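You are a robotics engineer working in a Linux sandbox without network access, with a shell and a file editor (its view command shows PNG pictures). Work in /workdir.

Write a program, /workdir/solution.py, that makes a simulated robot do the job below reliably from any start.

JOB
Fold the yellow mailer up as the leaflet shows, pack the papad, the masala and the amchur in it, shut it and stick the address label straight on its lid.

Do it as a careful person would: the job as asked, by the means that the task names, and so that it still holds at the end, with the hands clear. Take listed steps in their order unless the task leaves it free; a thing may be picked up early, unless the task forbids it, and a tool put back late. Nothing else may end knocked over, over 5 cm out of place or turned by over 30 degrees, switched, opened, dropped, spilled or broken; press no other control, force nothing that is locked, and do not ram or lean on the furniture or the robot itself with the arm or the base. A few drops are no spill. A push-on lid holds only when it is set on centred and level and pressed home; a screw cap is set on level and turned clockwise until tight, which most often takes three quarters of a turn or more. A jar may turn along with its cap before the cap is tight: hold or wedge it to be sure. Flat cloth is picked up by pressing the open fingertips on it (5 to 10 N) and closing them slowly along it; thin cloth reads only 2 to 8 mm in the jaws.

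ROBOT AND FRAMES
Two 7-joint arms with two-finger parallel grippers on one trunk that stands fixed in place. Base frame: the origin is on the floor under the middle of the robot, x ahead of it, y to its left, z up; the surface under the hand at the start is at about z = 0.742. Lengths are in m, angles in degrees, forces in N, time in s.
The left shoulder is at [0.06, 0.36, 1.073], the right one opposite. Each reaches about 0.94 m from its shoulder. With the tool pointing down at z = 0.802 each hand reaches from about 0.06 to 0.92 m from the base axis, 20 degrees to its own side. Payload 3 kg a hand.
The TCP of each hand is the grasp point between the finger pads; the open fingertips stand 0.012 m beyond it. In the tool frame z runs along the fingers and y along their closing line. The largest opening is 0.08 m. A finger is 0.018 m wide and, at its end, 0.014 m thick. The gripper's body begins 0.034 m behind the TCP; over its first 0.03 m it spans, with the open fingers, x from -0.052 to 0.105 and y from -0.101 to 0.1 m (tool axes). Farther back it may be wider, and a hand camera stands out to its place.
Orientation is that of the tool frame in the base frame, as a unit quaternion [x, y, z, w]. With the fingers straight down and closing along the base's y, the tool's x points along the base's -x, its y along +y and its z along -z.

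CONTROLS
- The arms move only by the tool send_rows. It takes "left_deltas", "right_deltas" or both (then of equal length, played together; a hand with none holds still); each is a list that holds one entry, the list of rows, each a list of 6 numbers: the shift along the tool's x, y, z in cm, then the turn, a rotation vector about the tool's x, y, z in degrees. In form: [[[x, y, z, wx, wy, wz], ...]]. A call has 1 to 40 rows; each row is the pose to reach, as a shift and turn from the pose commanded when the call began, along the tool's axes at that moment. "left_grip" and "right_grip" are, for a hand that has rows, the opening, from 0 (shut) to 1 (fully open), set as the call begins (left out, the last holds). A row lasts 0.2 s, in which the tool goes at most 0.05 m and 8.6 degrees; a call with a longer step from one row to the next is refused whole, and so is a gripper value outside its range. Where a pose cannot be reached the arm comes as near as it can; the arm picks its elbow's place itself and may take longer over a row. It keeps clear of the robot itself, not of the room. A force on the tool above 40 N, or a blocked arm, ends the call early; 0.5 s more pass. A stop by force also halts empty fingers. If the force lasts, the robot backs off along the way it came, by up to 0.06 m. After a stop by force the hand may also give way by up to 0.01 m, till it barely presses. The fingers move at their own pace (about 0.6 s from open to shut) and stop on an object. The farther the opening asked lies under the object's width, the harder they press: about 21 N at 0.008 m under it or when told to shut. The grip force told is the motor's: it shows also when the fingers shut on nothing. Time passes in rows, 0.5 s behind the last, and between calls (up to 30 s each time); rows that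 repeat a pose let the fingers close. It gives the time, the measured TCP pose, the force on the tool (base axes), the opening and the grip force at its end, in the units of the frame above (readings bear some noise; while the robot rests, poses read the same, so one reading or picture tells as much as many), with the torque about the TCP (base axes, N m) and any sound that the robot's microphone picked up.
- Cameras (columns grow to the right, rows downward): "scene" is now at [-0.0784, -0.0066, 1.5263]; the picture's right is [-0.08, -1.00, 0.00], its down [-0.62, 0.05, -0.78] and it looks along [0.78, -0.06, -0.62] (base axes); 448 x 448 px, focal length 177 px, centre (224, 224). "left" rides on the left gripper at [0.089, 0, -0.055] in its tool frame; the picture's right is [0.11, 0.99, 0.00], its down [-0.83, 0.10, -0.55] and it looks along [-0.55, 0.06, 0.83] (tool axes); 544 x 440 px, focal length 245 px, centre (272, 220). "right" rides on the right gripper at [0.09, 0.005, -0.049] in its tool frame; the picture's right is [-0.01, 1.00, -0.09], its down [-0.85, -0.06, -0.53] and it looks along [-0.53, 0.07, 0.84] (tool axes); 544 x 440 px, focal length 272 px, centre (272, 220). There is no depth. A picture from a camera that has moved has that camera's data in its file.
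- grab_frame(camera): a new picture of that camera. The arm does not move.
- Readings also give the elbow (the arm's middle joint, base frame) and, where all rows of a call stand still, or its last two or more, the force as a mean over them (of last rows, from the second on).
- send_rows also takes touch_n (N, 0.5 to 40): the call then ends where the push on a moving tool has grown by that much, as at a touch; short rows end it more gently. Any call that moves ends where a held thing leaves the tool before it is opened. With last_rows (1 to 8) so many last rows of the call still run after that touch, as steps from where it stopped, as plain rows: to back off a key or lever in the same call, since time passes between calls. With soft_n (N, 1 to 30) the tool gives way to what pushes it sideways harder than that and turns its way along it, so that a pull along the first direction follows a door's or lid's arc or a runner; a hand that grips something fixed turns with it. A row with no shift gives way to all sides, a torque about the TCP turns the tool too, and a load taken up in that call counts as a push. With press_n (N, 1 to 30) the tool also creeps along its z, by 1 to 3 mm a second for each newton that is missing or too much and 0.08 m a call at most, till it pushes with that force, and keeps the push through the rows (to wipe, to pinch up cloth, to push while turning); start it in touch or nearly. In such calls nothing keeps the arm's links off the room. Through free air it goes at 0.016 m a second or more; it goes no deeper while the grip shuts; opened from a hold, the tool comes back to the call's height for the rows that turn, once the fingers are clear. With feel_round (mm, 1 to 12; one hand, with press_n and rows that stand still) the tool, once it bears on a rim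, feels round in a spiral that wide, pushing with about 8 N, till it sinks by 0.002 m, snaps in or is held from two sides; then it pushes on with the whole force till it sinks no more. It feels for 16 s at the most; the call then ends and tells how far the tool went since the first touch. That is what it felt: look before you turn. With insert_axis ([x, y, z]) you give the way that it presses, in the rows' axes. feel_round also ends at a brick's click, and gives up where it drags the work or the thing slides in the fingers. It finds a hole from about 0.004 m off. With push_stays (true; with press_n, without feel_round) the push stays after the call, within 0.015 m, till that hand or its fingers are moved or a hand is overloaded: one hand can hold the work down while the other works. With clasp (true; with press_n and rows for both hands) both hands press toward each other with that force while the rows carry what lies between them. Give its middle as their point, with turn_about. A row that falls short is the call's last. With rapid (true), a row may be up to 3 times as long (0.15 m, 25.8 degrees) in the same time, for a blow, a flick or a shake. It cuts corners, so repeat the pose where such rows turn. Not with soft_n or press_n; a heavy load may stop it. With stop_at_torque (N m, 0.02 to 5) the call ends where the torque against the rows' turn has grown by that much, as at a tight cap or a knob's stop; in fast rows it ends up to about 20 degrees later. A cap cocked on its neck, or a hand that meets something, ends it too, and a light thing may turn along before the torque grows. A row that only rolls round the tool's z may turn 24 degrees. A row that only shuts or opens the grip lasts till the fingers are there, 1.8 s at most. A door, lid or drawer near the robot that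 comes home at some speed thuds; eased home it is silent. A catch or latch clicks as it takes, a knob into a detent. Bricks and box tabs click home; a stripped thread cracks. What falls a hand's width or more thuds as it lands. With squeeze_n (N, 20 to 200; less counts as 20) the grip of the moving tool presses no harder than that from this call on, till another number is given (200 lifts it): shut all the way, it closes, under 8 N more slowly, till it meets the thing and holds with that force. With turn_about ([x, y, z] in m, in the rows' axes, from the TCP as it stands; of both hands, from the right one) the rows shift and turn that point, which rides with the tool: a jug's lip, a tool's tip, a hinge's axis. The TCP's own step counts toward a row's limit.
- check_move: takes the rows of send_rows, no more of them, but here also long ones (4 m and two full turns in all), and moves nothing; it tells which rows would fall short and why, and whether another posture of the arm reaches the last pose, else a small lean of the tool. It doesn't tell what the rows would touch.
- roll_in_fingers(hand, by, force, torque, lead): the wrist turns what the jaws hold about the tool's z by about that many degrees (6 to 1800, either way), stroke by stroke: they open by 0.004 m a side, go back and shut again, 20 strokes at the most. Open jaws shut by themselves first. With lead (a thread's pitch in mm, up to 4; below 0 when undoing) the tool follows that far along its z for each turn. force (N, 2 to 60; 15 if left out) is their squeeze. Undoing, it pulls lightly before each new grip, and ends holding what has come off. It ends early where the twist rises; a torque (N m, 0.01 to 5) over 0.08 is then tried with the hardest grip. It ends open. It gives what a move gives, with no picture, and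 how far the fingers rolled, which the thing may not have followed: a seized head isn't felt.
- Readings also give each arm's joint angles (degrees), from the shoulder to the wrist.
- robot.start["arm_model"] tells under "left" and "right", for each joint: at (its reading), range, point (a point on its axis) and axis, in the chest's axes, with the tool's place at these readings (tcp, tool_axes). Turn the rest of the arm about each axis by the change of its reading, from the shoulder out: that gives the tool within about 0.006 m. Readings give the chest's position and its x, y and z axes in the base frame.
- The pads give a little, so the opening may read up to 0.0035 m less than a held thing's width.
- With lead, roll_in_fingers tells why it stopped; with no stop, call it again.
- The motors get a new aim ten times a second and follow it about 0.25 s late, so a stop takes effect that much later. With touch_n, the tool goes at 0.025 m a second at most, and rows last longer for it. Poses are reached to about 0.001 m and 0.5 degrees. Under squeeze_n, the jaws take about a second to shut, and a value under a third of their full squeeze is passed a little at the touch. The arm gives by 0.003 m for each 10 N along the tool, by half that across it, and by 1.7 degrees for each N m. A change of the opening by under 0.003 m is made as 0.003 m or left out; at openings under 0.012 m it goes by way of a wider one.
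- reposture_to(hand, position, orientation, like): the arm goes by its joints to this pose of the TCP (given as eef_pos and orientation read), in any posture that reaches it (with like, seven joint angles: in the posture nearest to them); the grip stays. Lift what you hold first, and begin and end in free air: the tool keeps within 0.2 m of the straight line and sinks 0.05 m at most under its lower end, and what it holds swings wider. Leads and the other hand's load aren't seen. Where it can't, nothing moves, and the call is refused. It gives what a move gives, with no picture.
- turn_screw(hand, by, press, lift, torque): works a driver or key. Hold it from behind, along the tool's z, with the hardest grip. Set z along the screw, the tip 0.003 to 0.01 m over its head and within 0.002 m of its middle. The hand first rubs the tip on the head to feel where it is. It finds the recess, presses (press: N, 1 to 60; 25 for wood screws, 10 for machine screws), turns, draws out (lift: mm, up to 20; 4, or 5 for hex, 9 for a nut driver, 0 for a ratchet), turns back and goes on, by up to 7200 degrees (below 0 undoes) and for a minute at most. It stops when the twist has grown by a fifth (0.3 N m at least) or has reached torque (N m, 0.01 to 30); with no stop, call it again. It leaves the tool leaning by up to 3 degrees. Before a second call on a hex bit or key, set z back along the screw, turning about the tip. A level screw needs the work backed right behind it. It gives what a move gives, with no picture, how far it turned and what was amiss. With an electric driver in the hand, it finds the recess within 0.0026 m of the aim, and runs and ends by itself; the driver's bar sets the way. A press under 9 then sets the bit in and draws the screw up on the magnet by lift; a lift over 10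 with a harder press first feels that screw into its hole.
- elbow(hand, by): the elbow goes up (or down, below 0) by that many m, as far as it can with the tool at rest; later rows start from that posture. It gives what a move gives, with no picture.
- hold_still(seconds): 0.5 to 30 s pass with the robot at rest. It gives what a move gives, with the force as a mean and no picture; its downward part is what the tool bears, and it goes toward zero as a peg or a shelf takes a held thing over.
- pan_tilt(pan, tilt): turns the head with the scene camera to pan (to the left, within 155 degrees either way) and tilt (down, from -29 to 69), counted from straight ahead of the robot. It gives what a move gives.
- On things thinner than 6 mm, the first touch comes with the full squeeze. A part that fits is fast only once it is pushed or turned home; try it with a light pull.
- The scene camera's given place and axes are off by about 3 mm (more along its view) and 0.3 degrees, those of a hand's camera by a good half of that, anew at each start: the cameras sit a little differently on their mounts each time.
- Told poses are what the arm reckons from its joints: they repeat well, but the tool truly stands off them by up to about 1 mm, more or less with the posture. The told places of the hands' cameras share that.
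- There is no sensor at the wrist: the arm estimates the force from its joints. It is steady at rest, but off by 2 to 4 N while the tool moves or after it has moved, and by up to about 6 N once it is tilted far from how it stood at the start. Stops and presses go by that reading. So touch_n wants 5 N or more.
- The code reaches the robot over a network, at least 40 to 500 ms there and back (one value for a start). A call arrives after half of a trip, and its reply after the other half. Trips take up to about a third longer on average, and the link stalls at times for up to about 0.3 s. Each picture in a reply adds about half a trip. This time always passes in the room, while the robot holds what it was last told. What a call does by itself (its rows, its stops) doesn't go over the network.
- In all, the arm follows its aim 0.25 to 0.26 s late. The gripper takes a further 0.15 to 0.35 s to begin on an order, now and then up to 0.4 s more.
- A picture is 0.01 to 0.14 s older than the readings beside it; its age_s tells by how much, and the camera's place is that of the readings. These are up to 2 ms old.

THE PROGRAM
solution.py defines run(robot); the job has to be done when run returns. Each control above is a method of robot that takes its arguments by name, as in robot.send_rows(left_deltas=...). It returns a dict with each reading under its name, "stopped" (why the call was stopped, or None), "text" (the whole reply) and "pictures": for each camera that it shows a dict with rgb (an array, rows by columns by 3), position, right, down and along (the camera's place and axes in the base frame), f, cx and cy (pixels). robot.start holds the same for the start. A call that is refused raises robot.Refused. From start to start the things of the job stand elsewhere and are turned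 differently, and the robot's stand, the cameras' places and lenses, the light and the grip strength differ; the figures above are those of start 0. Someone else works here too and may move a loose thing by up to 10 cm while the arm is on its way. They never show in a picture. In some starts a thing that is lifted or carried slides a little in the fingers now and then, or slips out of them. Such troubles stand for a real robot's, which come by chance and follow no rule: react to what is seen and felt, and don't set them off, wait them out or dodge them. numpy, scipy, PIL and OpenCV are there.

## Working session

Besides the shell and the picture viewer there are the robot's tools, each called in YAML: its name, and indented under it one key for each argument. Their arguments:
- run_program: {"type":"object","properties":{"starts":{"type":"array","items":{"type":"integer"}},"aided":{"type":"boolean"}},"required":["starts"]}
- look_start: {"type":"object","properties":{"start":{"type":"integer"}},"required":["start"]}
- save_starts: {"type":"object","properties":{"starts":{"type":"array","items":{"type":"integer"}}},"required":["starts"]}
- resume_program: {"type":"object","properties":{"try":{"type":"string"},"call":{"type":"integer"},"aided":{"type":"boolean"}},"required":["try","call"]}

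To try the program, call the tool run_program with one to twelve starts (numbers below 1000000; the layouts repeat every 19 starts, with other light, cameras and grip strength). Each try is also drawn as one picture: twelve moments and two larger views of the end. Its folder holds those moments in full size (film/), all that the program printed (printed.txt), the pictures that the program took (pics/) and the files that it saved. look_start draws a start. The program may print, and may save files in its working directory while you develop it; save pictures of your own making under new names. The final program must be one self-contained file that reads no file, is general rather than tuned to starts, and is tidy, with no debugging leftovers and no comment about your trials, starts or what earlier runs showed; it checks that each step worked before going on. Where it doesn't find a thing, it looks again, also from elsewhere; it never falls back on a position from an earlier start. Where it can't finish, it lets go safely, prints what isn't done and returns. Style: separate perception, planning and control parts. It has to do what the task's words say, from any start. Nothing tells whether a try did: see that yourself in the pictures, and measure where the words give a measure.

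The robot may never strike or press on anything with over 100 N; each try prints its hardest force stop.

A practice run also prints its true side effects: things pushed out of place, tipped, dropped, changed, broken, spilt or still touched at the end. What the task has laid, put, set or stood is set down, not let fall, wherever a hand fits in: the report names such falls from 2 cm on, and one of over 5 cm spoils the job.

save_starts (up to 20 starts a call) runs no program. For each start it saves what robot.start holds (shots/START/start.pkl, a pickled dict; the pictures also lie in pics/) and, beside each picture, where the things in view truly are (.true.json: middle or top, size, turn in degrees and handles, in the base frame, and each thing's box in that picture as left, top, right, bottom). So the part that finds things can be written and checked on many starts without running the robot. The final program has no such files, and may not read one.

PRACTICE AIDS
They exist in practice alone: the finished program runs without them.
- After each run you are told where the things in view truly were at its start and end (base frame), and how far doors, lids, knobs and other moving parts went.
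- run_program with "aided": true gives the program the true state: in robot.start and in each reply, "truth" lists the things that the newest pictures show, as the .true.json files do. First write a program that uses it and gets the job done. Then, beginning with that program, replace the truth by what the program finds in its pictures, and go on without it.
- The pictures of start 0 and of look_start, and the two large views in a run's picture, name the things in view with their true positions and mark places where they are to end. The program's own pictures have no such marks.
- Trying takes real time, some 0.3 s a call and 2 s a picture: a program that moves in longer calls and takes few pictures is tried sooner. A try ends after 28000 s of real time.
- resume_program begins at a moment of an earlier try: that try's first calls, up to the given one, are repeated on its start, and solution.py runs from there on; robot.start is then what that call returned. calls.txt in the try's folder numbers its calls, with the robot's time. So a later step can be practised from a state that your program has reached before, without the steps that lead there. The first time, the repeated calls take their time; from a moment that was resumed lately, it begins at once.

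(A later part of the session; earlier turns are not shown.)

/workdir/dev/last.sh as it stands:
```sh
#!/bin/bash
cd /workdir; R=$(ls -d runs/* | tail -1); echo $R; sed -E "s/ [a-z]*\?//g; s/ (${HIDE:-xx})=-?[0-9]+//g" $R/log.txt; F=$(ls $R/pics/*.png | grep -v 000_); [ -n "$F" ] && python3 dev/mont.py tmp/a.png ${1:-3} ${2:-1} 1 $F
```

```bash
cd /workdir && cat dev/seq.py
```

```text
def chk(b,tag,items):
    if type(b.r).__name__=='Fake':
        import clear,types; clear.report(types.SimpleNamespace(**globals()),b,tag,items)
def sync(b,*hs):
    for h in hs: b.cmd[h]=b.meas(h)
def park(h): return np.array([0.58,0.28*SIDE[h],0.98,0,0,0.])
def wait(b,t):
    b.last=b.r.hold_still(seconds=t); b.note(); b.st(f'wait{t}','')
def go(b,h,way,grip=None,**k): return b.move(**{h:way},grip=None if grip is None else {h:grip},**k)
def up(q,z):
    q=q.copy(); q[2]+=z; return q
def hold(b,h,q,grip,F=18,over=0.08):
    """q: touching pose"""
    go(b,h,[up(q,over),up(q,0.004)],grip)
    go(b,h,up(q,-F/3000),step=0.0015); b.st('hold',h[0])
def unhold(b,h,z=0.09): go(b,h,up(b.cmd[h],z))
def drag(b,x,y,yaw,rho=0.09,d=None):
    if d is None: d=-90-(b.yaw+yaw)/2
    c,sn=cs(d)
    Q=lambda z: {h:b.P(-SIDE[h]*rho*c,-SIDE[h]*rho*sn,z,d-90-90*SIDE[h],(-SIDE[h]*10*c,-SIDE[h]*10*sn)) for h in HANDS}
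    b.move(**Q(0.09),grip={h:0.1 for h in HANDS}); b.move(**Q(0.008)); b.move(**Q(0.0015),step=0.0015)
    O=b.O.copy(); y0=b.yaw; way=[]
    for t in np.linspace(0,1,9)[1:]:
        b.O[:2]=O[:2]+t*(np.array([x,y])-O[:2]); b.yaw=y0+t*(yaw-y0); b.B=rz(b.yaw); way.append(Q(0.0015))
    b.move(**{h:[w[h] for w in way] for h in HANDS},step=0.012,turn=6); b.st('dragged')
    b.move(**Q(0.09)); b.box()
def dwell(b,t=11):
    b.last=b.r.hold_still(seconds=t); b.note()
def feel_edge(b,h,pose):
    way=unit(pose(0.01)[:3]-pose(0)[:3]); last=-0.007
    for d in (0.0025,0.005,0.0075):
        go(b,h,[pose(x) for x in np.arange(d,last+1e-4,-0.0025)[::-1]]); last=d
        at=(b.meas(h)-pose(0))[:3]@way; b.st(f'edge {at*1000:.1f}',h[0])
        if d-at>0.0015: break
    return 0 if type(b.r).__name__=='Fake' else at-0.0003
def pry(b,h,hinge,out,R,xdir,sgn,bite,top=35):
    """hinge: (u,v) under the contact; out: unit (u,v) from hinge to the edge; sgn: which finger"""
    hinge,out=np.array(hinge),np.array(out,float); off=(0,sgn*0.054,0)
    def arc(a,r=R,z=0):
        c,s=cs(a); return b.P(*(hinge+out*(r*c+0.0015*s)),0.0015+r*s-0.0015*c+z,xdir,-out,off)
    go(b,h,[arc(0,R+0.007,z) for z in (0.04,0.004,0.001,-0.002)],1); b.st('touch',h[0])
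    z=b.meas(h)[2]-arc(0)[2]+0.0002
    R-=feel_edge(b,h,lambda d: arc(0,R-d,z))
    k=0.055/R
    go(b,h,[arc(a,R-bite,z) for a in (2*k,6*k,*np.arange(12*k,top,7*k),top)]); b.st('pried')
    go(b,h,[arc(a,R-bite*(a/top),z) for a in (top-8,top-16,top-24)]+[arc(top-24,R+0.02,z)]); b.st('off','')
def swing(b,hinge,out,R,xdir,sgn,a,lean=(0,0),h0=0.012,w=0.08):
    hinge,out=np.array(hinge),np.array(out,float); c,s=cs(a)
    tilt=-(np.array(lean)@out)
    r,hh=(R,min(h0,max(0,R*s-0.001))) if a<=90+tilt else (R-h0,0)
    return b.P(*(hinge+out*(r*c+0.0015*s-0.0025*max(c,0))),0.0015+r*s-0.0015*c,xdir,np.array(lean)-out,(0,sgn*(w/2+0.014),-hh))
def front(b):
    P=b.P; R=b.H-0.0015; hv=-b.W/2
    hold(b,'left',P(-0.035,0.015,0.0045,-90,(0,15)),1); go(b,'left',b.rel('left',v=-0.003))
    go(b,'right',P(0.1,-0.22,0.1,0))
    pry(b,'right',(0.035,hv),(0,-1),R,0,-1,0.0038)
    go(b,'left',up(b.cmd['left'],0.015)); b.box()
    hold(b,'left',P(-0.075,0.015,0.0045,-90,(0,15)),1,over=0.01); go(b,'left',b.rel('left',v=-0.003))
    S=lambda a: swing(b,(0.06,hv),(0,-1),R,0,-1,a,(np.clip((a-10)/4,0,15),0))
    q=S(5); q[:3]+=b.B@[0,-0.008,0]
    go(b,'right',q,step=0.01)
    go(b,'right',[S(a) for a in range(5,146,5)]); dwell(b); b.st('front')
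    go(b,'right',[S(a) for a in range(140,49,-10)]); b.st('rel','')
    go(b,'right',b.rel('right',u=0.15,v=-0.02,z=0.08)); b.box()
def back(b):
    P=b.P; w=b.L/2-0.011; d=b.W-0.0033-0.0075-0.02/3; R=b.H+d; hinge=(-w-0.02,b.W/2)
    go(b,'left',[up(b.cmd['left'],0.07),P(-0.2,0.15,0.1,-161)])
    hold(b,'right',P(0.05,-0.012,0.003,-90,(0,3)),1)
    pry(b,'left',hinge,(0,1),R,-161,-1,0.003,top=38)
    def S(a,l=None):
        c,s=cs(a); h=np.interp(a,(50,80),(0.005,0.014)); r=R
        if a>90: h,r=0,R-0.014
        if l is None: l=np.clip((a-10)*0.6,0,15)
        return P(hinge[0],hinge[1]+r*c+0.0015*s-0.002*max(c,0),max(0.001,0.0015+r*s-0.0015*c-h),-161-min(19,a/4),(-np.clip(a-8,0,25),l-1),(0,-0.054,0))
    q=S(2); q[:3]+=b.B@[0,0.008,0]
    go(b,'left',[q]+[S(a) for a in range(2,87,4)]); b.st('back')
    go(b,'left',[S(a) for a in range(82,17,-8)]); b.st('rel','')
    go(b,'right',[up(b.cmd['right'],0.02),P(0.19,-0.005,0.03),P(0.19,0,0.08)]); b.box()
    hold(b,'right',P(b.L/2+0.085,0,0.004,0,(10,0)),0.85,16)
    go(b,'left',[S(a) for a in range(22,151,4)]); dwell(b); b.st('over')
    go(b,'left',[S(a) for a in range(146,57,-8)]); b.st('rel','')
    go(b,'left',b.rel('left',u=-0.08,v=0.01)); b.st('','')
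    unhold(b,'right')
def need(b,k,lo):
    if type(b.r).__name__!='Fake' and k in b.fresh and b.T[k]['now']<lo: raise RuntimeError(k)
def ear(b,h,t):
    s=-SIDE[h]; ear=0.45*b.W; sg='-+'[s>0]; wall=('front','back')[t>0]; e=b.L/2-0.0033
    def E(a,out=0):
        c,sn=cs(np.interp(a,(-12,15),(80,87))); along=np.array([0,t*c,sn]); inward=np.array([0,-t*sn,c]); side=np.array([s,0,0.])
        c,sn=cs(a); d=side*c+inward*sn; n=-side*sn+inward*c; ov=0.012
        p=np.array([s*(e+out),t*b.W/2,0.0015])-n*0.0015+along*(0.69*b.H-0.0135-t*0.0025)+d*(ear-(0 if a<90 else ov))
        xd=-90+s*t*np.interp(a,(15,55),(35,0)); l=0 if t<0 else np.interp(a,(15,55),(30,22))
        return b.P(*p,xd,l*np.array(cs(xd)),(-t*(0.009-(ov if a<90 else 0)),s*0.054,-0.002))
    go(b,h,[up(E(-12,0.045),0.025),E(-12)],1)
    b.A[wall+' ear'+sg]=None
    for p in ((-5,2,9,17,25),(32,39,46,53,61),(70,80,90,100,110,120,130,140)):
        go(b,h,[E(a) for a in p]); b.st(f'ear{p[-1]:.0f}',h[0])
    dwell(b,8)
    go(b,h,[E(a) for a in range(126,65,-12)]); b.st('rel',''); need(b,f'{h} {wall} ear',72)
    b.A[wall+' ear'+sg]=80
    go(b,h,b.rel(h,u=s*0.07,z=0.01))
def hold_floor(b,h):
    s=-SIDE[h]; Q=lambda v,z: b.P(s*(b.L/2+0.026),b.W/2-0.047+v,z,-90)
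    go(b,h,[Q(-0.012,0.075),Q(-0.008,0.015),Q(0,0.007)],1); go(b,h,Q(0,0.003-25/3000),step=0.0015); b.st('hold',h[0])
def prop_back(b,h):
    s=-SIDE[h]; Q=lambda u,v: b.P(s*(b.L/2+b.H-0.032+u),b.W/2+v,b.H+0.06,-90,(s*20,0),(0.009,s*0.054,0))
    go(b,h,[up(b.cmd[h],0.025),Q(0.04,-0.06),Q(0.04,0.04),Q(0,0.04)]); go(b,h,Q(0,0.005),step=0.006); b.st('prop',h[0])
    return [Q(0,0.025),Q(0.04,0.025),Q(0.04,-0.06)]
def hold_panel(b,h):
    hold(b,h,b.P(-SIDE[h]*(b.L/2+0.086),0,0.003,-90-SIDE[h]*70),0.8,25,0.07)
def bear(b,h,F):
    for _ in range(6):
        f=b.force(h)[2]
        if f>0.8*F: break
        go(b,h,up(b.cmd[h],-max(0.0025,(F-f)/3000)),step=0.002); b.st('bear',h[0])
        if type(b.r).__name__=='Fake': break
def hold_wall(b,h,u,v0=-0.007,back=10):
    s=-SIDE[h]; Q=lambda v,z: b.P(s*u,-b.W/2+v,b.H+z,-90+s*30,(s*16,-back),(0,s*0.04,0))
    go(b,h,[Q(v0,0.03),Q(v0,0.005)],1)
    bear(b,h,6)
    go(b,h,b.rel(h,v=0.0025),step=0.002); bear(b,h,20)
def side(b,h):
    s=-SIDE[h]; a0=b.L/2; V=-0.015; H=b.H; R=H-0.002; n='-+'[s>0]; w=0.044
    def S(lo,be,hh=0,d=0,l=-1,dz=0,V=-0.022):
        ch=lo+be; c,sn=cs(ch); y=w/2+0.014
        p=np.array([a0,0.0015])+H*np.array(cs(lo))+TOP*np.array(cs(lo+be*0.5))+0.0015*np.array([sn,-c])
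        if ch<=90-l: r,k=R,hh
        elif ch<=180-l: r,k=R-hh,0
        else: r,k,y=R-hh-0.014,0,w/2
        p+=r*np.array([c,sn])
        return b.P(s*(p[0]-d),V,p[1]+dz,-90,(s*l,0),(0,s*y,-k))
    def line(*pts):
        out=[]
        for p,q in zip(pts,pts[1:]):
            out+=list(np.linspace(p,q,max(1,int(math.ceil((abs(q[0]-p[0])*1.5+abs(q[1]-p[1]))/9)))+1)[1:])
        chk(b,'side',[(S(*x),w,{'front':90,'back':83,'lid':4,'front ear'+n:90,'back ear'+n:90,'outer'+n:x[0],'top'+n:x[1]/2,'inner'+n:x[1]/2}) for x in out])
        return out
    go(b,h,[S(0,0,0,-0.007,dz=z) for z in (0.04,0.004,0.001,-0.002)],w/0.08); b.st('touch',h[0])
    dz=b.meas(h)[2]-S(0,0)[2]+0.0002
    a0-=feel_edge(b,h,lambda d: S(0,0,0,d,dz=dz))
    k=0.013
    go(b,h,[S(*x,dz=dz) for x in line((0,0,0,0.003),(0,2,0,0.003),(0,6,0,0.003),(0,25,0.001,0.003),(0,40,0.002,0.0025))+line((0,40,0.002,0.0025,-1),(0,56,0.004,0.0015,14),(0,78,k,0,16))]); b.st('p78')
    go(b,h,[S(*x) for x in line((0,78,k,0,16),(45,76,k,0,14))]); b.st('lo45',h[0])
    go(b,h,[S(*x) for x in line((45,76,k,0,14),(90,76,k,0,8))]); b.st('lo90',h[0])
    go(b,h,[S(*x) for x in line((90,76,k,0,8),(90,90,0.011,0,0))]); b.st('be90',h[0])
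    go(b,h,[S(*x) for x in line((90,90,0.011,0,0),(90,115,0.007,0,0))]); b.st('be115',h[0])
    go(b,h,[S(*x) for x in line((90,115,0.007,0,0),(90,140,-0.002,0,0))]); b.st('be140',h[0])
    go(b,h,b.P(s*(a0+0.0025-0.014),-0.022,H-0.032),0.35,step=0.002,hold=2); b.st('w28',h[0])
    return a0
def sure(b,h,q,g,**k):
    for _ in range(2):
        if not go(b,h,q,g,**k)['stopped']: break
def lock(b,h,a0):
    s=-SIDE[h]; H=b.H
    Q=lambda z,l,u: b.P(u,-0.022,H+z,-90,(-s*l,0),(0,0,-0.047))
    sure(b,h,Q(0.013,0,s*(a0-0.0033)),0,step=0.002,hold=3); b.st('pinch',h[0])
    u=(b.B.T@(b.meas(h)[:3]-b.O))[0]
    sure(b,h,Q(0.013,0,u),0.16,hold=2)
    sure(b,h,[Q(0.004,0,u)],None,step=0.002)
    for l in (10,12,10,12,13,12):
        sure(b,h,Q(0.005,l,u),None,step=0.003,turn=2); b.st('lean',h[0])
        sure(b,h,Q(-0.0065,l,u),None,step=0.002,hold=4); b.st('press',h[0]); log(b.last[h+'_finger_force'])
        if 'heard' in b.last or type(b.r).__name__=='Fake': break
    else: raise RuntimeError('lock')
    sure(b,h,Q(0.006,0,u),0.45); go(b,h,Q(0.075,0,u)); b.st('free',h[0])
def shift(b,h,x,y,yaw):
    s=-SIDE[h]; Q=lambda z: b.P(s*0.035,-b.W/2-0.13*z,z,-90+s*90,(0,-7.5))
    go(b,h,[Q(0.085),Q(b.H-0.028)],0.45); go(b,h,b.cmd[h],0,hold=2); b.st('wall',h[0])
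    O=b.O.copy(); y0=b.yaw; way=[]
    for t in np.linspace(0,1,3)[1:]:
        b.O[:2]=O[:2]+t*(np.array([x,y])-O[:2]); b.yaw=y0+t*(yaw-y0); b.B=rz(b.yaw); way.append(Q(b.H-0.028))
    go(b,h,way,step=0.015,turn=6); sure(b,h,b.cmd[h],0.45,hold=2); go(b,h,Q(0.085)); b.st('moved',h[0]); b.box()
def run(robot):
    b = Bot(robot); b.box(); b.H=0.056; b.O[2]=0.7377; P=b.P
    b.move(left=park('left'),right=park('right'))
    drag(b,0.51,0.03,-50); go(b,'right',park('right'))
    b.A['front']=None; front(b); b.A.update(front=82,back=None); back(b)
    rest(b)
def rest(b):
    P=b.P; b.A.update(front=82,back=82,lid=4)
    b.move(left=P(-0.2,-0.01,0.08),right=P(0.24,-0.03,0.08))
    hold_floor(b,'left'); b.box(); ear(b,'right',1)
    go(b,'left',[b.rel('left',v=-0.008,z=0.015),b.rel('left',v=-0.012,z=0.09)]); b.box(); hold_wall(b,'left',0.03); ear(b,'right',-1)
    hold_panel(b,'right'); go(b,'left',[up(b.cmd['left'],0.03),P(-0.24,-0.01,0.08)]); b.box()
    ear(b,'left',1); ear(b,'left',-1); unhold(b,'right',0.1); sides(b)
def sides(b):
    for h,o in (('left','right'),('right','left')):
        n='-+'[h=='right']
        b.box(); hold_wall(b,o,b.L/2-0.028); b.box(); b.A.update({'outer'+n:None,'front':85})
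        a0=side(b,h); need(b,h+' outer wall',80)
        if h=='left': away=prop_back(b,o)
        else: go(b,o,[up(b.cmd[o],0.03),b.P(SIDE[h]*0.24,-0.022,0.1)])
        lock(b,h,a0); need(b,h+' wall top',75)
        if h=='left': go(b,o,away)
        b.A.update({k+n:90 for k in ('outer','top','inner','front ear','back ear')})
def fake(b): return type(b.r).__name__=='Fake'
def pick(b,h,t):
    c=np.array(t['centre']); az=math.degrees(math.atan2(c[1]-0.36*SIDE[h],c[0]-0.06))-20*SIDE[h]
    yaw=az+(t['yaw']-az+90)%180-90; d=np.array(cs(yaw))
    def Q(z):
        q=np.array([0,0,0,yaw,*(-6*d)]); q[:3]=np.r_[c[:2]-0.008*d,b.O[2]+z]-ori(q)[:,2]*TIP; return q
    z=t['size'][2]-0.0105
    go(b,h,[Q(0.16),Q(0.04),Q(z)],(t['size'][1]+0.024)/0.08)
    go(b,h,Q(z),0,hold=1,squeeze_n=20); b.st('grip',h[0])
    go(b,h,Q(0.13)); return z
def pack(b,h):
    names=('papad','masala','amchur'); ws=[b.T[n]['size'][1] for n in names]; hs=[b.T[n]['size'][2]+0.003 for n in names]
    gap=(b.L-0.025-sum(ws))/4; edge=b.L/2-0.0125-gap; reach=b.L/2-0.038
    def rep():
        for n in names:
            t=b.T[n]; m=b.T['yellow mailer']; p=rz(m['yaw']).T@(np.array(t['centre'])-m['centre'])
            if abs(p[0])<0.1: log('  ',n,n in b.fresh,(p*1000).round(),t['yaw']-m['yaw'],t['tilt'])
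    for i,name in enumerate(names):
        w=ws[i]
        for _ in range(4):
            zg=pick(b,h,b.T[name]); b.box()
            if not b.last['stopped']: go(b,h,b.P(-0.17,-0.056,b.H+0.05+zg,-90,(0,-6)))
            q=b.meas(h); log(name,'in hand',(ori(q).T@(b.T[name]['centre']-q[:3])*1000).round(),b.last[h+'_finger_force'])
            if not b.last['stopped']: break
            log(b.last['text'][:400]); go(b,h,up(b.cmd[h],0.03))
        Q=lambda u,z,v=0,l=0,y=0: b.P(u,v-0.0063,z+zg,-90,(l,-6),(0,y,0))
        low=max(0.0045,b.H-0.04-zg); u=(reach-w/2,w/2-reach,edge-ws[0]-gap-w/2)[i]
        if i==2: u=max(u,ws[1]-reach+0.005+w/2)
        go(b,h,[Q(u,b.H+0.04,-0.02),Q(u,b.H+0.012)])
        if i==0: go(b,h,Q(u,low))
        if i==1:
            z=max(low,hs[0]+0.003-zg)
            go(b,h,Q(u,z)); go(b,h,Q(edge-ws[0]-w/2,z),step=0.008); b.st('pushed',h[0]); rep(); go(b,h,[Q(u,z),Q(u,low)])
        if i==2:
            z=hs[1]-0.005
            go(b,h,Q(u-w/2,z,l=-8,y=w/2)); go(b,h,Q(ws[1]-edge,z,l=-8,y=w/2),step=0.006); b.st('pushed',h[0]); rep()
            u=(ws[1]-ws[0])/2; go(b,h,[Q(u-w/2,z,l=-8,y=w/2),Q(u,max(low,hs[1]+0.002-zg))])
        b.st('down',h[0]); sure(b,h,b.cmd[h],(w+0.005)/0.08,hold=1)
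        go(b,h,[Q(u,b.H+0.02),Q(u,b.H+0.05,-0.02)]); b.st('up'); rep(); go(b,h,Q(-0.17,b.H+0.05,-0.05))
    go(b,h,b.P(-0.2,-0.03,0.12),1,squeeze_n=200)
def wing(b,h):
    s=-SIDE[h]; r=b.H-0.009-0.008; n='wing'+'-+'[s>0]
    def E(a,gap=0):
        c,sn=cs(a); p=np.array([s*(b.L/2-0.011+r*c+(0.0015+gap)*sn),b.W/2-0.002-r*sn+(0.0015+gap)*c,b.H+0.052])
        return b.P(*p,-90,(s*35,-np.interp(a,(30,90),(0,8))),(0.008*np.clip((90-a)/10,-1,1),s*0.054,0))
    q=E(0,0.012); q2=q.copy(); q2[:3]+=b.B@[s*0.035,0,0]
    go(b,h,[q2,q],1); b.A[n]=None
    for p in ((0,8,16,24,32),(40,50,60,70,80,90),(100,110,120,130,138),(143,147),(151,155)):
        chk(b,'wing',[(E(a),0.08,{**b.A,n:a}) for a in p])
        go(b,h,[E(a) for a in p]); b.st(f'wing{p[-1]}',h[0])
    dwell(b,9)
    go(b,h,[E(a) for a in range(126,65,-12)]); b.st('rel',''); b.A[n]=82
    go(b,h,b.rel(h,u=s*0.05))
def flap(b,h):
    s=-SIDE[h]; lid=b.W-0.0033; fl=b.H-0.0055; u=s*0.025
    def F(la,th,dz=0):
        c,sn=cs(la); knee=np.array([b.W/2-lid*sn,b.H+0.0015+lid*c]); c,sn=cs(la+th); d=np.array([-sn,c]); n=np.array([c,sn])
        l=np.interp(la+th,(95,160),(0,15)); r,y=(fl,0.002) if la+th<=90 else (fl-0.016,-0.014)
        p=knee+r*d+0.0015*n
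        return b.P(u,p[0],p[1]+dz,-90+90*s,(0,-l),(0,s*y,0))
    def way(*pts):
        out=[x for p,q in zip(pts,pts[1:]) for x in np.linspace(p,q,int(math.ceil((abs(q[0]-p[0])*2+abs(q[1]-p[1]))/10))+1)[1:]]
        chk(b,'flap',[(F(*x),0,{**b.A,'lid':x[0],'flap':x[1]}) for x in out])
        go(b,h,[F(*x) for x in out]); b.st(str(pts[-1]),h[0])
    q=F(2,0,0.03); q2=q.copy(); q2[:3]+=b.B@[s*0.14,0,0]
    go(b,h,[q2,q,F(2,0,0.005)],0); b.A['lid']=None
    go(b,h,F(2,0,-0.003),step=0.002); b.st('on',h[0])
    way((2,0,-0.003),(15,4,-0.004)); way((15,4,-0.004),(12,25,-0.004),(5,50,-0.004)); way((5,50,-0.004),(12,78,-0.002))
    way((12,78,-0.002),(28,133,0)); dwell(b,9); b.st('dw',h[0]); way((28,133,0),(20,80,0),(18,60,0.015))
def tuck(b,h):
    s=-SIDE[h]; lid=b.W-0.0033; u=0
    def K(la,th,w=0.04,dz=0,r=0.032):
        c,sn=cs(la); knee=np.array([b.W/2-lid*sn,b.H+0.0015+lid*c]); c,sn=cs(la+th)
        p=knee+r*np.array([-sn,c])+0.0015*np.array([c,sn])
        return b.P(u,p[0],p[1]+dz,-90+90*s,(0,-np.interp(la,(25,65),(0,25))),(0,s*w/2,0))
    go(b,h,[K(9,76,0.056,0.02),K(9,76,0.056,0.003)],0.7); b.st('above',h[0])
    go(b,h,[K(9+k*0.25,76+k,0.056) for k in range(5,45,6)]); b.st('in',h[0])
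    go(b,h,K(23,120),0.04/0.08,step=0.002,hold=2); b.st('knee',h[0]); need(b,'tuck flap',105)
    for p in (range(28,49,4),range(52,61,4),(63,66)):
        chk(b,'tuck',[(K(a,120),0.04,{**b.A,'lid':a,'flap':120}) for a in p])
        go(b,h,[K(a,120) for a in p]); b.st(f'l{p[-1]}',h[0])
    R=lambda l,v,z: b.P(u,-b.W/2+v,b.H+z,-90+90*s,(0,-l),(0,s*0.02,0))
    for x in ((22,0.006,0.004),(12,-0.001,0.003),(4,-0.002,0.003),(0,-0.002,0.001)):
        sure(b,h,R(*x),None,step=0.003,turn=3); b.st(str(x),h[0])
        if b.last['stopped']: raise RuntimeError
    sure(b,h,R(0,-0.004,0.06),None); b.st('up',h[0]); sure(b,h,b.cmd[h],0)
    for z in (0.008,0.002,-0.002):
        go(b,h,b.P(u,-b.W/2+0.02,b.H+z,-90+90*s),step=0.004); b.st('shut',h[0])
    go(b,h,up(b.cmd[h],0.08)); b.st('up'); wait(b,20)
def slant(p,hd,lean,roll=1,y=0):
    q=np.array([0,0,0,hd+90*roll,*(-lean*np.array(cs(hd)))]); q[:3]=p-ori(q)@[0,y*roll,TIP]; return q
def repost(b,h,q,like=None):
    k={} if like is None else dict(like=list(map(float,like)))
    b.last=b.r.reposture_to(hand=h,position=list(map(float,q[:3])),orientation=list(map(float,Rot.from_matrix(ori(q)).as_quat())),**k); b.note()
    b.cmd[h]=q.copy(); log('repost',b.last[h+'_joint angles'],(b.meas(h)-q).round(4),b.last['time'])
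def aim(b,h,eye,at):
    """pose that puts the hand camera at eye, looking at at"""
    a=unit(np.array(at)-eye); y=unit(np.cross([0,0,1],a)); d=np.cross(y,a)
    z=0.83*a+0.55*d; x=np.cross(y,z); R=np.column_stack([unit(x),y,unit(z)])
    return to_q(np.array(eye)-R@[0.089,0,-0.055],R,b.cmd[h][3])
```

```bash
cd /workdir && cat dev/model.py dev/kin.py dev/dry.py dev/clear.py dev/mont.py; ls runs | tail -12; tail -30 runs/055_start3/solution.py; cat runs/059_start3/log.txt
```

```text
CARD = 0.003
TOP = 0.0066

def flat_panels(L, W, H):
    """name -> (parent, point on the hinge, outward direction, outline), all in the flat blank's (u, v)."""
    a, b = L / 2, W / 2
    lid, wing, flap, ear = W - 0.0033, H - 0.009, H - 0.0055, 0.45 * W
    e, w, f = a - 0.0033, a - 0.011, a - 0.0145
    v1, v2 = b + H, b + H + lid
    rect = lambda u, lo, hi: [(-u, lo), (u, lo), (u, hi), (-u, hi)]
    corner = [(f - 0.025 + 0.025 * c, v2 + flap - 0.025 + 0.025 * s) for c, s in map(cs, (0, 22.5, 45, 67.5, 90))]
    P = {'floor': (None, (0, 0), (1, 0), rect(a, -b, b)),
         'front': ('floor', (0, -b), (0, -1), rect(e, -v1 + 0.0015, -b)),
         'back': ('floor', (0, b), (0, 1), rect(e, b, v1)),
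         'lid': ('back', (0, v1), (0, 1), rect(w, v1, v2)),
         'flap': ('lid', (0, v2), (0, 1), [(-f, v2), (f, v2)] + corner + [(-u, v) for u, v in corner[::-1]])}
    for s, n in ((1, '+'), (-1, '-')):
        m = lambda pts, t=1: [(s * u, t * v) for u, v in pts][::s * t]
        u1, u2, u3 = a + H, a + H + TOP, a + 2 * H + TOP - 0.002
        P['outer' + n] = ('floor', (s * a, 0), (s, 0), m([(a, -b - 0.0015), (u1, -b - 0.0015), (u1, b + 0.0015), (a, b + 0.0015)]))
        P['top' + n] = ('outer' + n, (s * u1, 0), (s, 0), m([(u1, 0.003 - b), (u2, 0.003 - b), (u2, b - 0.003), (u1, b - 0.003)]))
        P['inner' + n] = ('top' + n, (s * u2, 0), (s, 0), m([(u2, 0.003 - b), (u3, 0.006 - b), (u3, b - 0.006), (u2, b - 0.003)]))
        shape = [(e, b + 0.002), (e + ear - 0.004, b + 0.0025), (e + ear, b + 0.0065), (e + ear, b + 0.69 * H), (e + 0.47 * ear, v1 - 0.004), (e, v1 - 0.003)]
        P['front ear' + n] = ('front', (s * e, 0), (s, 0), m(shape, -1))
        P['back ear' + n] = ('back', (s * e, 0), (s, 0), m(shape))
        curve = [(0, 0.003), (0.2, 0.005), (0.45, 0.012), (0.7, 0.023), (0.88, 0.034), (1, 0.045)]
        P['wing' + n] = ('lid', (s * w, 0), (s, 0), m([(w + k * wing, v1 + d) for k, d in curve] + [(w + wing, v2 - 0.0075 - wing / 3), (w, v2 - 0.0075)]))
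    return P

def folded_panels(L, W, H, angles):
    """name -> (outline in the box's frame, normal of the inner face), with the hinges at these angles."""
    out, place = {}, {None: (np.eye(3), np.zeros(3))}
    for name, (parent, at, away, outline) in flat_panels(L, W, H).items():
        R, t = place[parent]
        at = np.array([*at, CARD / 2])
        turn = Rot.from_rotvec(math.radians(angles.get(name, 0)) * np.array([away[1], -away[0], 0.])).as_matrix()
        R, t = R @ turn, t + R @ (at - turn @ at)
        place[name] = R, t
        out[name] = (np.c_[outline, np.full(len(outline), CARD / 2)] @ R.T + t, R[:, 2])
    return out
import pickle, numpy as np, math
from scipy.spatial.transform import Rotation as Rot
from base import ori, to_q, rz, TIP
AM = pickle.load(open('/workdir/shots/0/start.pkl','rb'))['arm_model']
def rod(a,t):
    K=np.array([[0,-a[2],a[1]],[a[2],0,-a[0]],[-a[1],a[0],0]]); return np.eye(3)+math.sin(t)*K+(1-math.cos(t))*K@K
def fk(h,j):
    m=AM[h]; R=np.eye(3); t=np.array([0,0,1.0731]); pts=[];axs=[]
    for i in range(7):
        p=np.array(m['point'][i]);a=np.array(m['axis'][i]);a/=np.linalg.norm(a)
        pts.append(R@p+t);axs.append(R@a)
        Ri=rod(a,math.radians(j[i]-m['at'][i])); t=t+R@(p-Ri@p); R=R@Ri
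    return R@np.array(m['tcp'])+t, R@np.array(m['tool_axes']).T, np.array(pts), np.array(axs)
def ik(h,j,p,R,it=12,w=np.ones(7),j0=None,k=0):
    j=np.array(j,float); rg=np.array(AM[h]['range'])
    for _ in range(it):
        P,Q,pts,axs=fk(h,j)
        e=np.r_[p-P,Rot.from_matrix(R@Q.T).as_rotvec()]
        if np.abs(e).max()<2e-4: break
        J=np.vstack([np.cross(axs,P-pts).T,axs.T])*w
        Ji=J.T@np.linalg.inv(J@J.T+1e-4*np.eye(6))
        d=w*(Ji@e)
        if k: d+=(np.eye(7)-Ji@J)@np.radians(j0-j)*k
        j=np.clip(j+np.degrees(d)*min(1,0.3/np.abs(d).max()),rg[:,0],rg[:,1])
    return j, np.abs(e).max()

def grid(lo,hi,s=0.01):
    g=np.stack(np.meshgrid(*[np.linspace(a,b,max(1,int(math.ceil((b-a)/s))+1)) for a,b in zip(lo,hi)],indexing='ij'),-1).reshape(-1,3)
    on=(np.isclose(g,lo)|np.isclose(g,hi)).any(1); return g[on]
def seg(a,b,n=8): return np.linspace(a,b,n)
HANDP={'body':(grid([-0.012,-0.090,-0.10],[0.012,0.090,-0.044]),0.010),
 'belly':(grid([-0.012,-0.075,-0.085],[0.012,0.075,-0.075]),0.014),
 'box':(grid([-0.052,-0.017,-0.082],[-0.03,0.017,-0.044]),0.0),
 'cam':(np.array([[0.094,0,-0.063]]),0.02),
 'brk':(seg([0.03,0,-0.09],[0.09,0,-0.065]),0.007),
 'l7':(seg([0,0,-0.13],[0,0,-0.2]),0.045),
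 'pilot':(seg([0,0,-0.135],[-0.035,-0.035,-0.128]),0.022)}
def fingers(w):
    o=[]
    for s in (1,-1):
        f=np.vstack([grid([-0.009,0,-0.005],[0.009,0.014,0.0127],0.005),grid([-0.01,0.012,-0.034],[0.01,0.026,-0.02],0.005),grid([-0.0095,0.012,-0.013],[0.0095,0.02,-0.012],0.005)])
        f[:,1]=(f[:,1]+w/2)*s; o.append(f)
    return np.vstack(o)
def parts(h,j,w=None):
    p,R,pts,axs=fk(h,j)
    o={k:(v@R.T+p,r) for k,(v,r) in HANDP.items()}
    top=p-R[:,2]*0.207
    o['l6']=(np.vstack([seg(top-R[:,2]*0.01,pts[5])]),0.05)
    f=axs[4]*np.sign(axs[4]@(pts[5]-pts[3]))
    o['l5']=(seg(pts[5]-f*0.36,pts[5]-f*0.22),0.055)
    for nm,sg in (('l5a',SG[h]),):
        o[nm]=(np.vstack([seg(pts[5]+sg*axs[5]*0.075-f*0.0,pts[5]+sg*axs[5]*0.06-f*0.2)]),0.035)
        o[nm+'h']=(seg(pts[5],pts[5]+sg*axs[5]*0.075),0.052)
    o['l5m']=(seg(pts[5]-f*0.22,pts[5]),0.052)
    if w is not None: o['fing']=(fingers(w)@R.T+p,0)
    return o
SG={'left':-1,'right':-1}
from scipy.spatial.distance import cdist
def pairs(A,B): return {(a,b):cdist(A[a][0],B[b][0]).min()-A[a][1]-B[b][1] for a in A for b in B}
"""dry run: python3 dev/dry.py START [raw.jsonl index]"""
import sys, pickle, json, os, numpy as np, importlib.util
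sys.path.insert(0,'/workdir/dev')
from scipy.spatial.transform import Rotation as Rot
import kin
class Fake:
    class Refused(Exception): pass
    def __init__(s, n, raw=None):
        s.start = pickle.load(open(f'/workdir/shots/{n}/start.pkl','rb'))
        s.start['truth'] = json.load(open(f'/workdir/shots/{n}/pics/000_scene.true.json'))['things']
        if raw: s.start.update(raw)
        s.j = {h: np.array(s.start[h+'_joint angles']) for h in ('left','right')}
        s.p = {h: (np.array(s.start[h+'_eef_pos']), Rot.from_quat(s.start[h+'_orientation']).as_matrix()) for h in s.j}
        s.w = {h: s.start[h+'_gripper_width'] for h in s.j}; s.n = 0; s.t = 0
    def reply(s):
        r = dict(stopped=None, text='', truth=s.start['truth'], time=s.t)
        for h in s.j:
            r.update({h+'_eef_pos': list(s.p[h][0]), h+'_orientation': list(Rot.from_matrix(s.p[h][1]).as_quat()), h+'_force':[0,0,0], h+'_ft_torque':[0,0,0], h+'_gripper_width': s.w[h], h+'_finger_force': 0, h+'_joint angles': list(s.j[h])})
        return r
    def hold_still(s, seconds): s.t += seconds; return s.reply()
    def grab_frame(s, camera): return dict(pictures=s.start['pictures'], truth=s.start['truth'])
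    def send_rows(s, **a):
        s.n += 1
        hs = [h for h in s.j if h+'_deltas' in a]; p0 = dict(s.p); best=(9,''); bad=set(); near={}
        for h in hs: s.w[h] = a.get(h+'_grip', s.w[h]/0.08)*0.08
        N=len(a[hs[0]+'_deltas'][0]); s.t += N*0.2+0.8
        for i in range(N):
            for h in hs:
                row = np.array(a[h+'_deltas'][0][i]); p,R = p0[h]
                s.p[h] = (p+R@row[:3]/100, R@Rot.from_rotvec(np.radians(row[3:])).as_matrix())
                j, e = kin.ik(h, s.j[h], *s.p[h], it=30)
                if e>0.002: bad.add(h+' unreachable')
                else: s.j[h]=j
                rg=np.array(kin.AM[h]['range']); m=np.minimum(s.j[h]-rg[:,0],rg[:,1]-s.j[h])
                if m.min()<6: bad.add(f'{h} j{m.argmin()+1}')
            if hasattr(getattr(s,'bot',None),'H') and (i%2==0 or i==N-1):
                import clear,types; m=types.SimpleNamespace(**s.env); b=s.bot
                for h in hs:
                    for k,d in clear.dist(m,b,m.to_q(*s.p[h],0),s.w[h],b.A).items():
                        if d<0.004 and (k[0][0]!='f' or k[1] in ('lid','flap','wing+','wing-','back')) and d<near.get((h[0],)+k,(1,))[0]: near[(h[0],)+k]=(d,i)
            if i%3==0 or i==N-1:
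                d = kin.pairs(kin.parts('left',s.j['left'],s.w['left']), kin.parts('right',s.j['right'],s.w['right']))
                k=min(d,key=d.get); best=min(best,(d[k],f'{k} row {i}/{N}'))
        if os.environ.get('J') and s.n%int(os.environ['J'])==0: print(s.n,*[(s.j[h].round().astype(int).tolist(),round(kin.fk(h,s.j[h])[2][3][2],2)) for h in s.j])
        bad|={f"{'/'.join(k)} {d*1000:.0f}@{i};" for k,(d,i) in near.items()}
        if best[0]<0.018 or bad:
            f=sys._getframe(2)
            while f.f_code.co_name in ('go','move'): f=f.f_back
            print(f'call {s.n} {f.f_code.co_name}+{f.f_lineno-f.f_code.co_firstlineno}: {best[0]*1000:.0f} {best[1]}', *bad)
        return s.reply()
if __name__=='__main__':
    raw=None
    if len(sys.argv)>2:
        rs=[json.loads(l) for l in open(sys.argv[2]+'/raw.jsonl')]; raw=rs[int(sys.argv[3])]
    spec=importlib.util.spec_from_file_location('sol','/workdir/solution.py'); m=importlib.util.module_from_spec(spec); spec.loader.exec_module(m)
    os.makedirs('/workdir/tmp/dry',exist_ok=True); os.chdir('/workdir/tmp/dry'); os.system('rm -f log.txt raw.jsonl')
    r=Fake(int(sys.argv[1]),raw); m.run(r); print('time',round(r.t), 'calls', r.n)
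"""distance of hand parts to the mailer's panels (dry runs only)"""
import numpy as np, cv2, kin
def dist(m,b,q,w,angles):
    R=m.ori(q); out={}
    parts=dict(kin.HANDP); f=kin.fingers(w); parts['f+']=(f[:len(f)//2],0); parts['f-']=(f[len(f)//2:],0)
    skip={k for k,a in angles.items() if a is None}
    for k,v in m.flat_panels(b.L,b.W,b.H).items():
        if v[0] in skip: skip.add(k)
    for name,(poly,n) in m.folded_panels(b.L,b.W,b.H,{k:a or 0 for k,a in angles.items()}).items():
        if name in skip: continue
        e1=m.unit(poly[1]-poly[0]); E=np.array([e1,np.cross(n,e1),n]); P2=((poly-poly[0])@E.T)[:,:2]
        for k,(v,r) in parts.items():
            X=(((v@R.T+q[:3])-b.O)@b.B-poly[0])@E.T
            A=P2[None]; D=np.roll(P2,-1,0)[None]-A; Y=X[:,None,:2]-A
            t=np.clip((Y*D).sum(2)/(D*D).sum(2),0,1); de=np.linalg.norm(Y-t[...,None]*D,axis=2).min(1)
            cr=D[...,0]*Y[...,1]-D[...,1]*Y[...,0]; de[(cr>=0).all(1)|(cr<=0).all(1)]=0
            out[k,name]=np.hypot(de,X[:,2]).min()-r-0.0015
    for k,(v,r) in parts.items(): out[k,'table']=(v@R.T+q[:3])[:,2].min()-r-b.O[2]
    return out
def report(m,b,tag,items,lim=0.008):
    best={}
    for i,(q,w,a) in enumerate(items):
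        for k,d in dist(m,b,q,w,a).items():
            if d<best.get(k,(lim,))[0]: best[k]=(d,i)
    print(tag,len(items),'; '.join(f'{k[0]}/{k[1]} {d*1000:.0f}@{i}' for k,(d,i) in best.items()))
import sys, cv2, numpy as np, glob, os
# usage: mont.py out cols scale rot files...
out, cols, scale, rot = sys.argv[1], int(sys.argv[2]), float(sys.argv[3]), int(sys.argv[4])
ims=[]
for f in sys.argv[5:]:
    im=cv2.imread(f)
    if rot and 'scene' not in f and 'film' not in f: im=cv2.rotate(im,cv2.ROTATE_180)
    im=cv2.resize(im,None,fx=scale,fy=scale,interpolation=cv2.INTER_CUBIC if scale>1 else cv2.INTER_AREA)
    cv2.putText(im,os.path.basename(f)[:-4],(3,14),0,0.5,(0,255,0),1)
    ims.append(im)
H=max(i.shape[0] for i in ims);W=max(i.shape[1] for i in ims)
rows=(len(ims)+cols-1)//cols
M=np.zeros((rows*H,cols*W,3),np.uint8)
for k,i in enumerate(ims): M[k//cols*H:k//cols*H+i.shape[0],k%cols*W:k%cols*W+i.shape[1]]=i
cv2.imwrite(out,M)
048_start3
049_start3
050_start3
051_start3
052_start3
053_start3
054_start3
055_start3
056_start3
057_start3
058_start3
059_start3
    def K(la,th,w=0.04,dz=0,r=0.032):
        c,sn=cs(la); knee=np.array([b.W/2-lid*sn,b.H+0.0015+lid*c]); c,sn=cs(la+th)
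        p=knee+r*np.array([-sn,c])+0.0015*np.array([c,sn])
        return b.P(u,p[0],p[1]+dz,-90+90*s,(0,-np.interp(la,(25,65),(0,25))),(0,s*w/2,0))
    go(b,h,[K(9,76,0.056,0.02),K(9,76,0.056,0.003)],0.7); b.st('above',h[0])
    go(b,h,[K(9+k*0.25,76+k,0.056) for k in range(5,45,6)]); b.st('in',h[0])
    go(b,h,K(23,120),0.04/0.08,step=0.002,hold=2); b.st('knee',h[0]); need(b,'tuck flap',105)
    for p in (range(28,49,4),range(52,61,4),(63,66)):
        chk(b,'tuck',[(K(a,120),0.04,{**b.A,'lid':a,'flap':120}) for a in p])
        go(b,h,[K(a,120) for a in p]); b.st(f'l{p[-1]}',h[0])
    R=lambda l,v,z: b.P(u,-b.W/2+v,b.H+z,-90+90*s,(0,-l),(0,s*0.02,0))
    for x in ((22,0.006,0.004),(12,-0.001,0.003),(4,-0.002,0.003),(0,-0.002,0.001)):
        sure(b,h,R(*x),None,step=0.003,turn=3); b.st(str(x),h[0])
        if b.last['stopped']: raise RuntimeError
    go(b,h,R(0,0,0.03)); b.st('up',h[0]); sure(b,h,b.cmd[h],0)
    for z in (0.008,0.002,-0.002):
        go(b,h,b.P(u,-b.W/2+0.02,b.H+z,-90+90*s),step=0.004); b.st('shut',h[0])
    go(b,h,up(b.cmd[h],0.08)); b.st('up'); wait(b,20)
def run(robot):
    b = Bot(robot); b.box(); b.H=0.056; b.O[2]=0.7377; P=b.P
    b.A.update(front=90,back=90,lid=2); b.A.update({k+n:90 for k in ('outer','top','inner','front ear','back ear') for n in '+-'})
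    go(b,'right',P(0.29,-0.02,0.12))
    pack(b,'left')
    b.box(); hold_wall(b,'left',0.035,-0.002,18); b.box(); wing(b,'right')
    go(b,'left',[up(b.cmd['left'],0.03),P(-0.24,-0.03,0.1)]); go(b,'right',P(0.2,-0.08,0.1))
    b.box(); hold_wall(b,'right',0.035,-0.002,18); b.box(); wing(b,'left')
    go(b,'right',[up(b.cmd['right'],0.03),P(0.24,-0.03,0.1)]); go(b,'left',P(-0.2,-0.08,0.1))
    b.box(); hold_wall(b,'left',b.L/2-0.022,-0.005,14); b.box(); flap(b,'right')
    go(b,'left',[up(b.cmd['left'],0.025),P(-0.25,-0.07,0.1,-150)]); b.st('free'); b.box()
    tuck(b,'right'); b.pic('left'); b.pic('right')
repost [-31.3, 10.7, 20.8, 133.2, 95.9, 36.0, -44.3] [ 0.0002 -0.0007 -0.0004 -0.1655 -0.1844  0.1053] 569.0
[3] at True [359. 134.  75.] 35.0 0 [74. 75.] F [-2.9 -1.7  2.9] [0.544, 0.002, 0.739]
[4] shut True [359. 134.  83.] 35.0 5 [74. 92.] F [-3.  -1.1  3.1] [0.544, 0.002, 0.739]
[5] up True [363. 129. 212.] 35.0 39 [189. 235.] F [-2.3 -0.5  1.6] [0.544, 0.002, 0.739]
repost [14.2, 6.9, 25.9, 135.1, -108.5, 32.7, -138.3] [ 2.000000e-04 -2.000000e-04  0.000000e+00  3.600191e+02  4.840000e-02
  2.278000e-01] 583.4
[8] above True [18.  9. 90.] -1.0 39 [ 67. 114.] F [-3.1 -1.   3.1] [0.544, 0.002, 0.739]
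[9] down True [18.  5. 68.] -1.0 9 [58. 77.] F [-3.5 -1.2  4.5] [0.544, 0.002, 0.739]
[11] open True [17.  6. 67.] -1.0 13 [58. 77.] F [-3.  -1.5  4. ] [0.545, 0.002, 0.739]
[13] back8 True [19. -2. 68.] -3.0 17 [58. 78.] F [-2.8 -0.9  2. ] [0.538, 0.001, 0.739]
[15] back20 True [ 21. -14.  68.] -6.0 19 [58. 78.] F [-1.1 -1.1  2.6] [0.528, -0.002, 0.739]
[17] back40 True [ 23. -33.  68.] -10.0 17 [58. 79.] F [-0.6 -1.2  3.9] [0.509, -0.005, 0.739]
```

```bash
cd /workdir && ls runs/059_start3 runs/059_start3/pics runs/059_start3/film; dev/last.sh 3 1 >/dev/null
```

```text
runs/059_start3:
calls.txt
film
film.png
log.txt
pics
printed.txt
raw.jsonl
solution.py

runs/059_start3/film:
00_542s.png
01_542s.png
02_542s.png
03_572s.png
04_572s.png
05_572s.png
06_572s.png
07_572s.png
08_572s.png
09_601s.png
10_601s.png
11_601s.png

runs/059_start3/pics:
272_left.json
272_left.png
274_left.json
274_left.png
276_left.json
276_left.png
278_left.json
278_left.png
280_left.json
280_left.png
281_right.json
281_right.png
```

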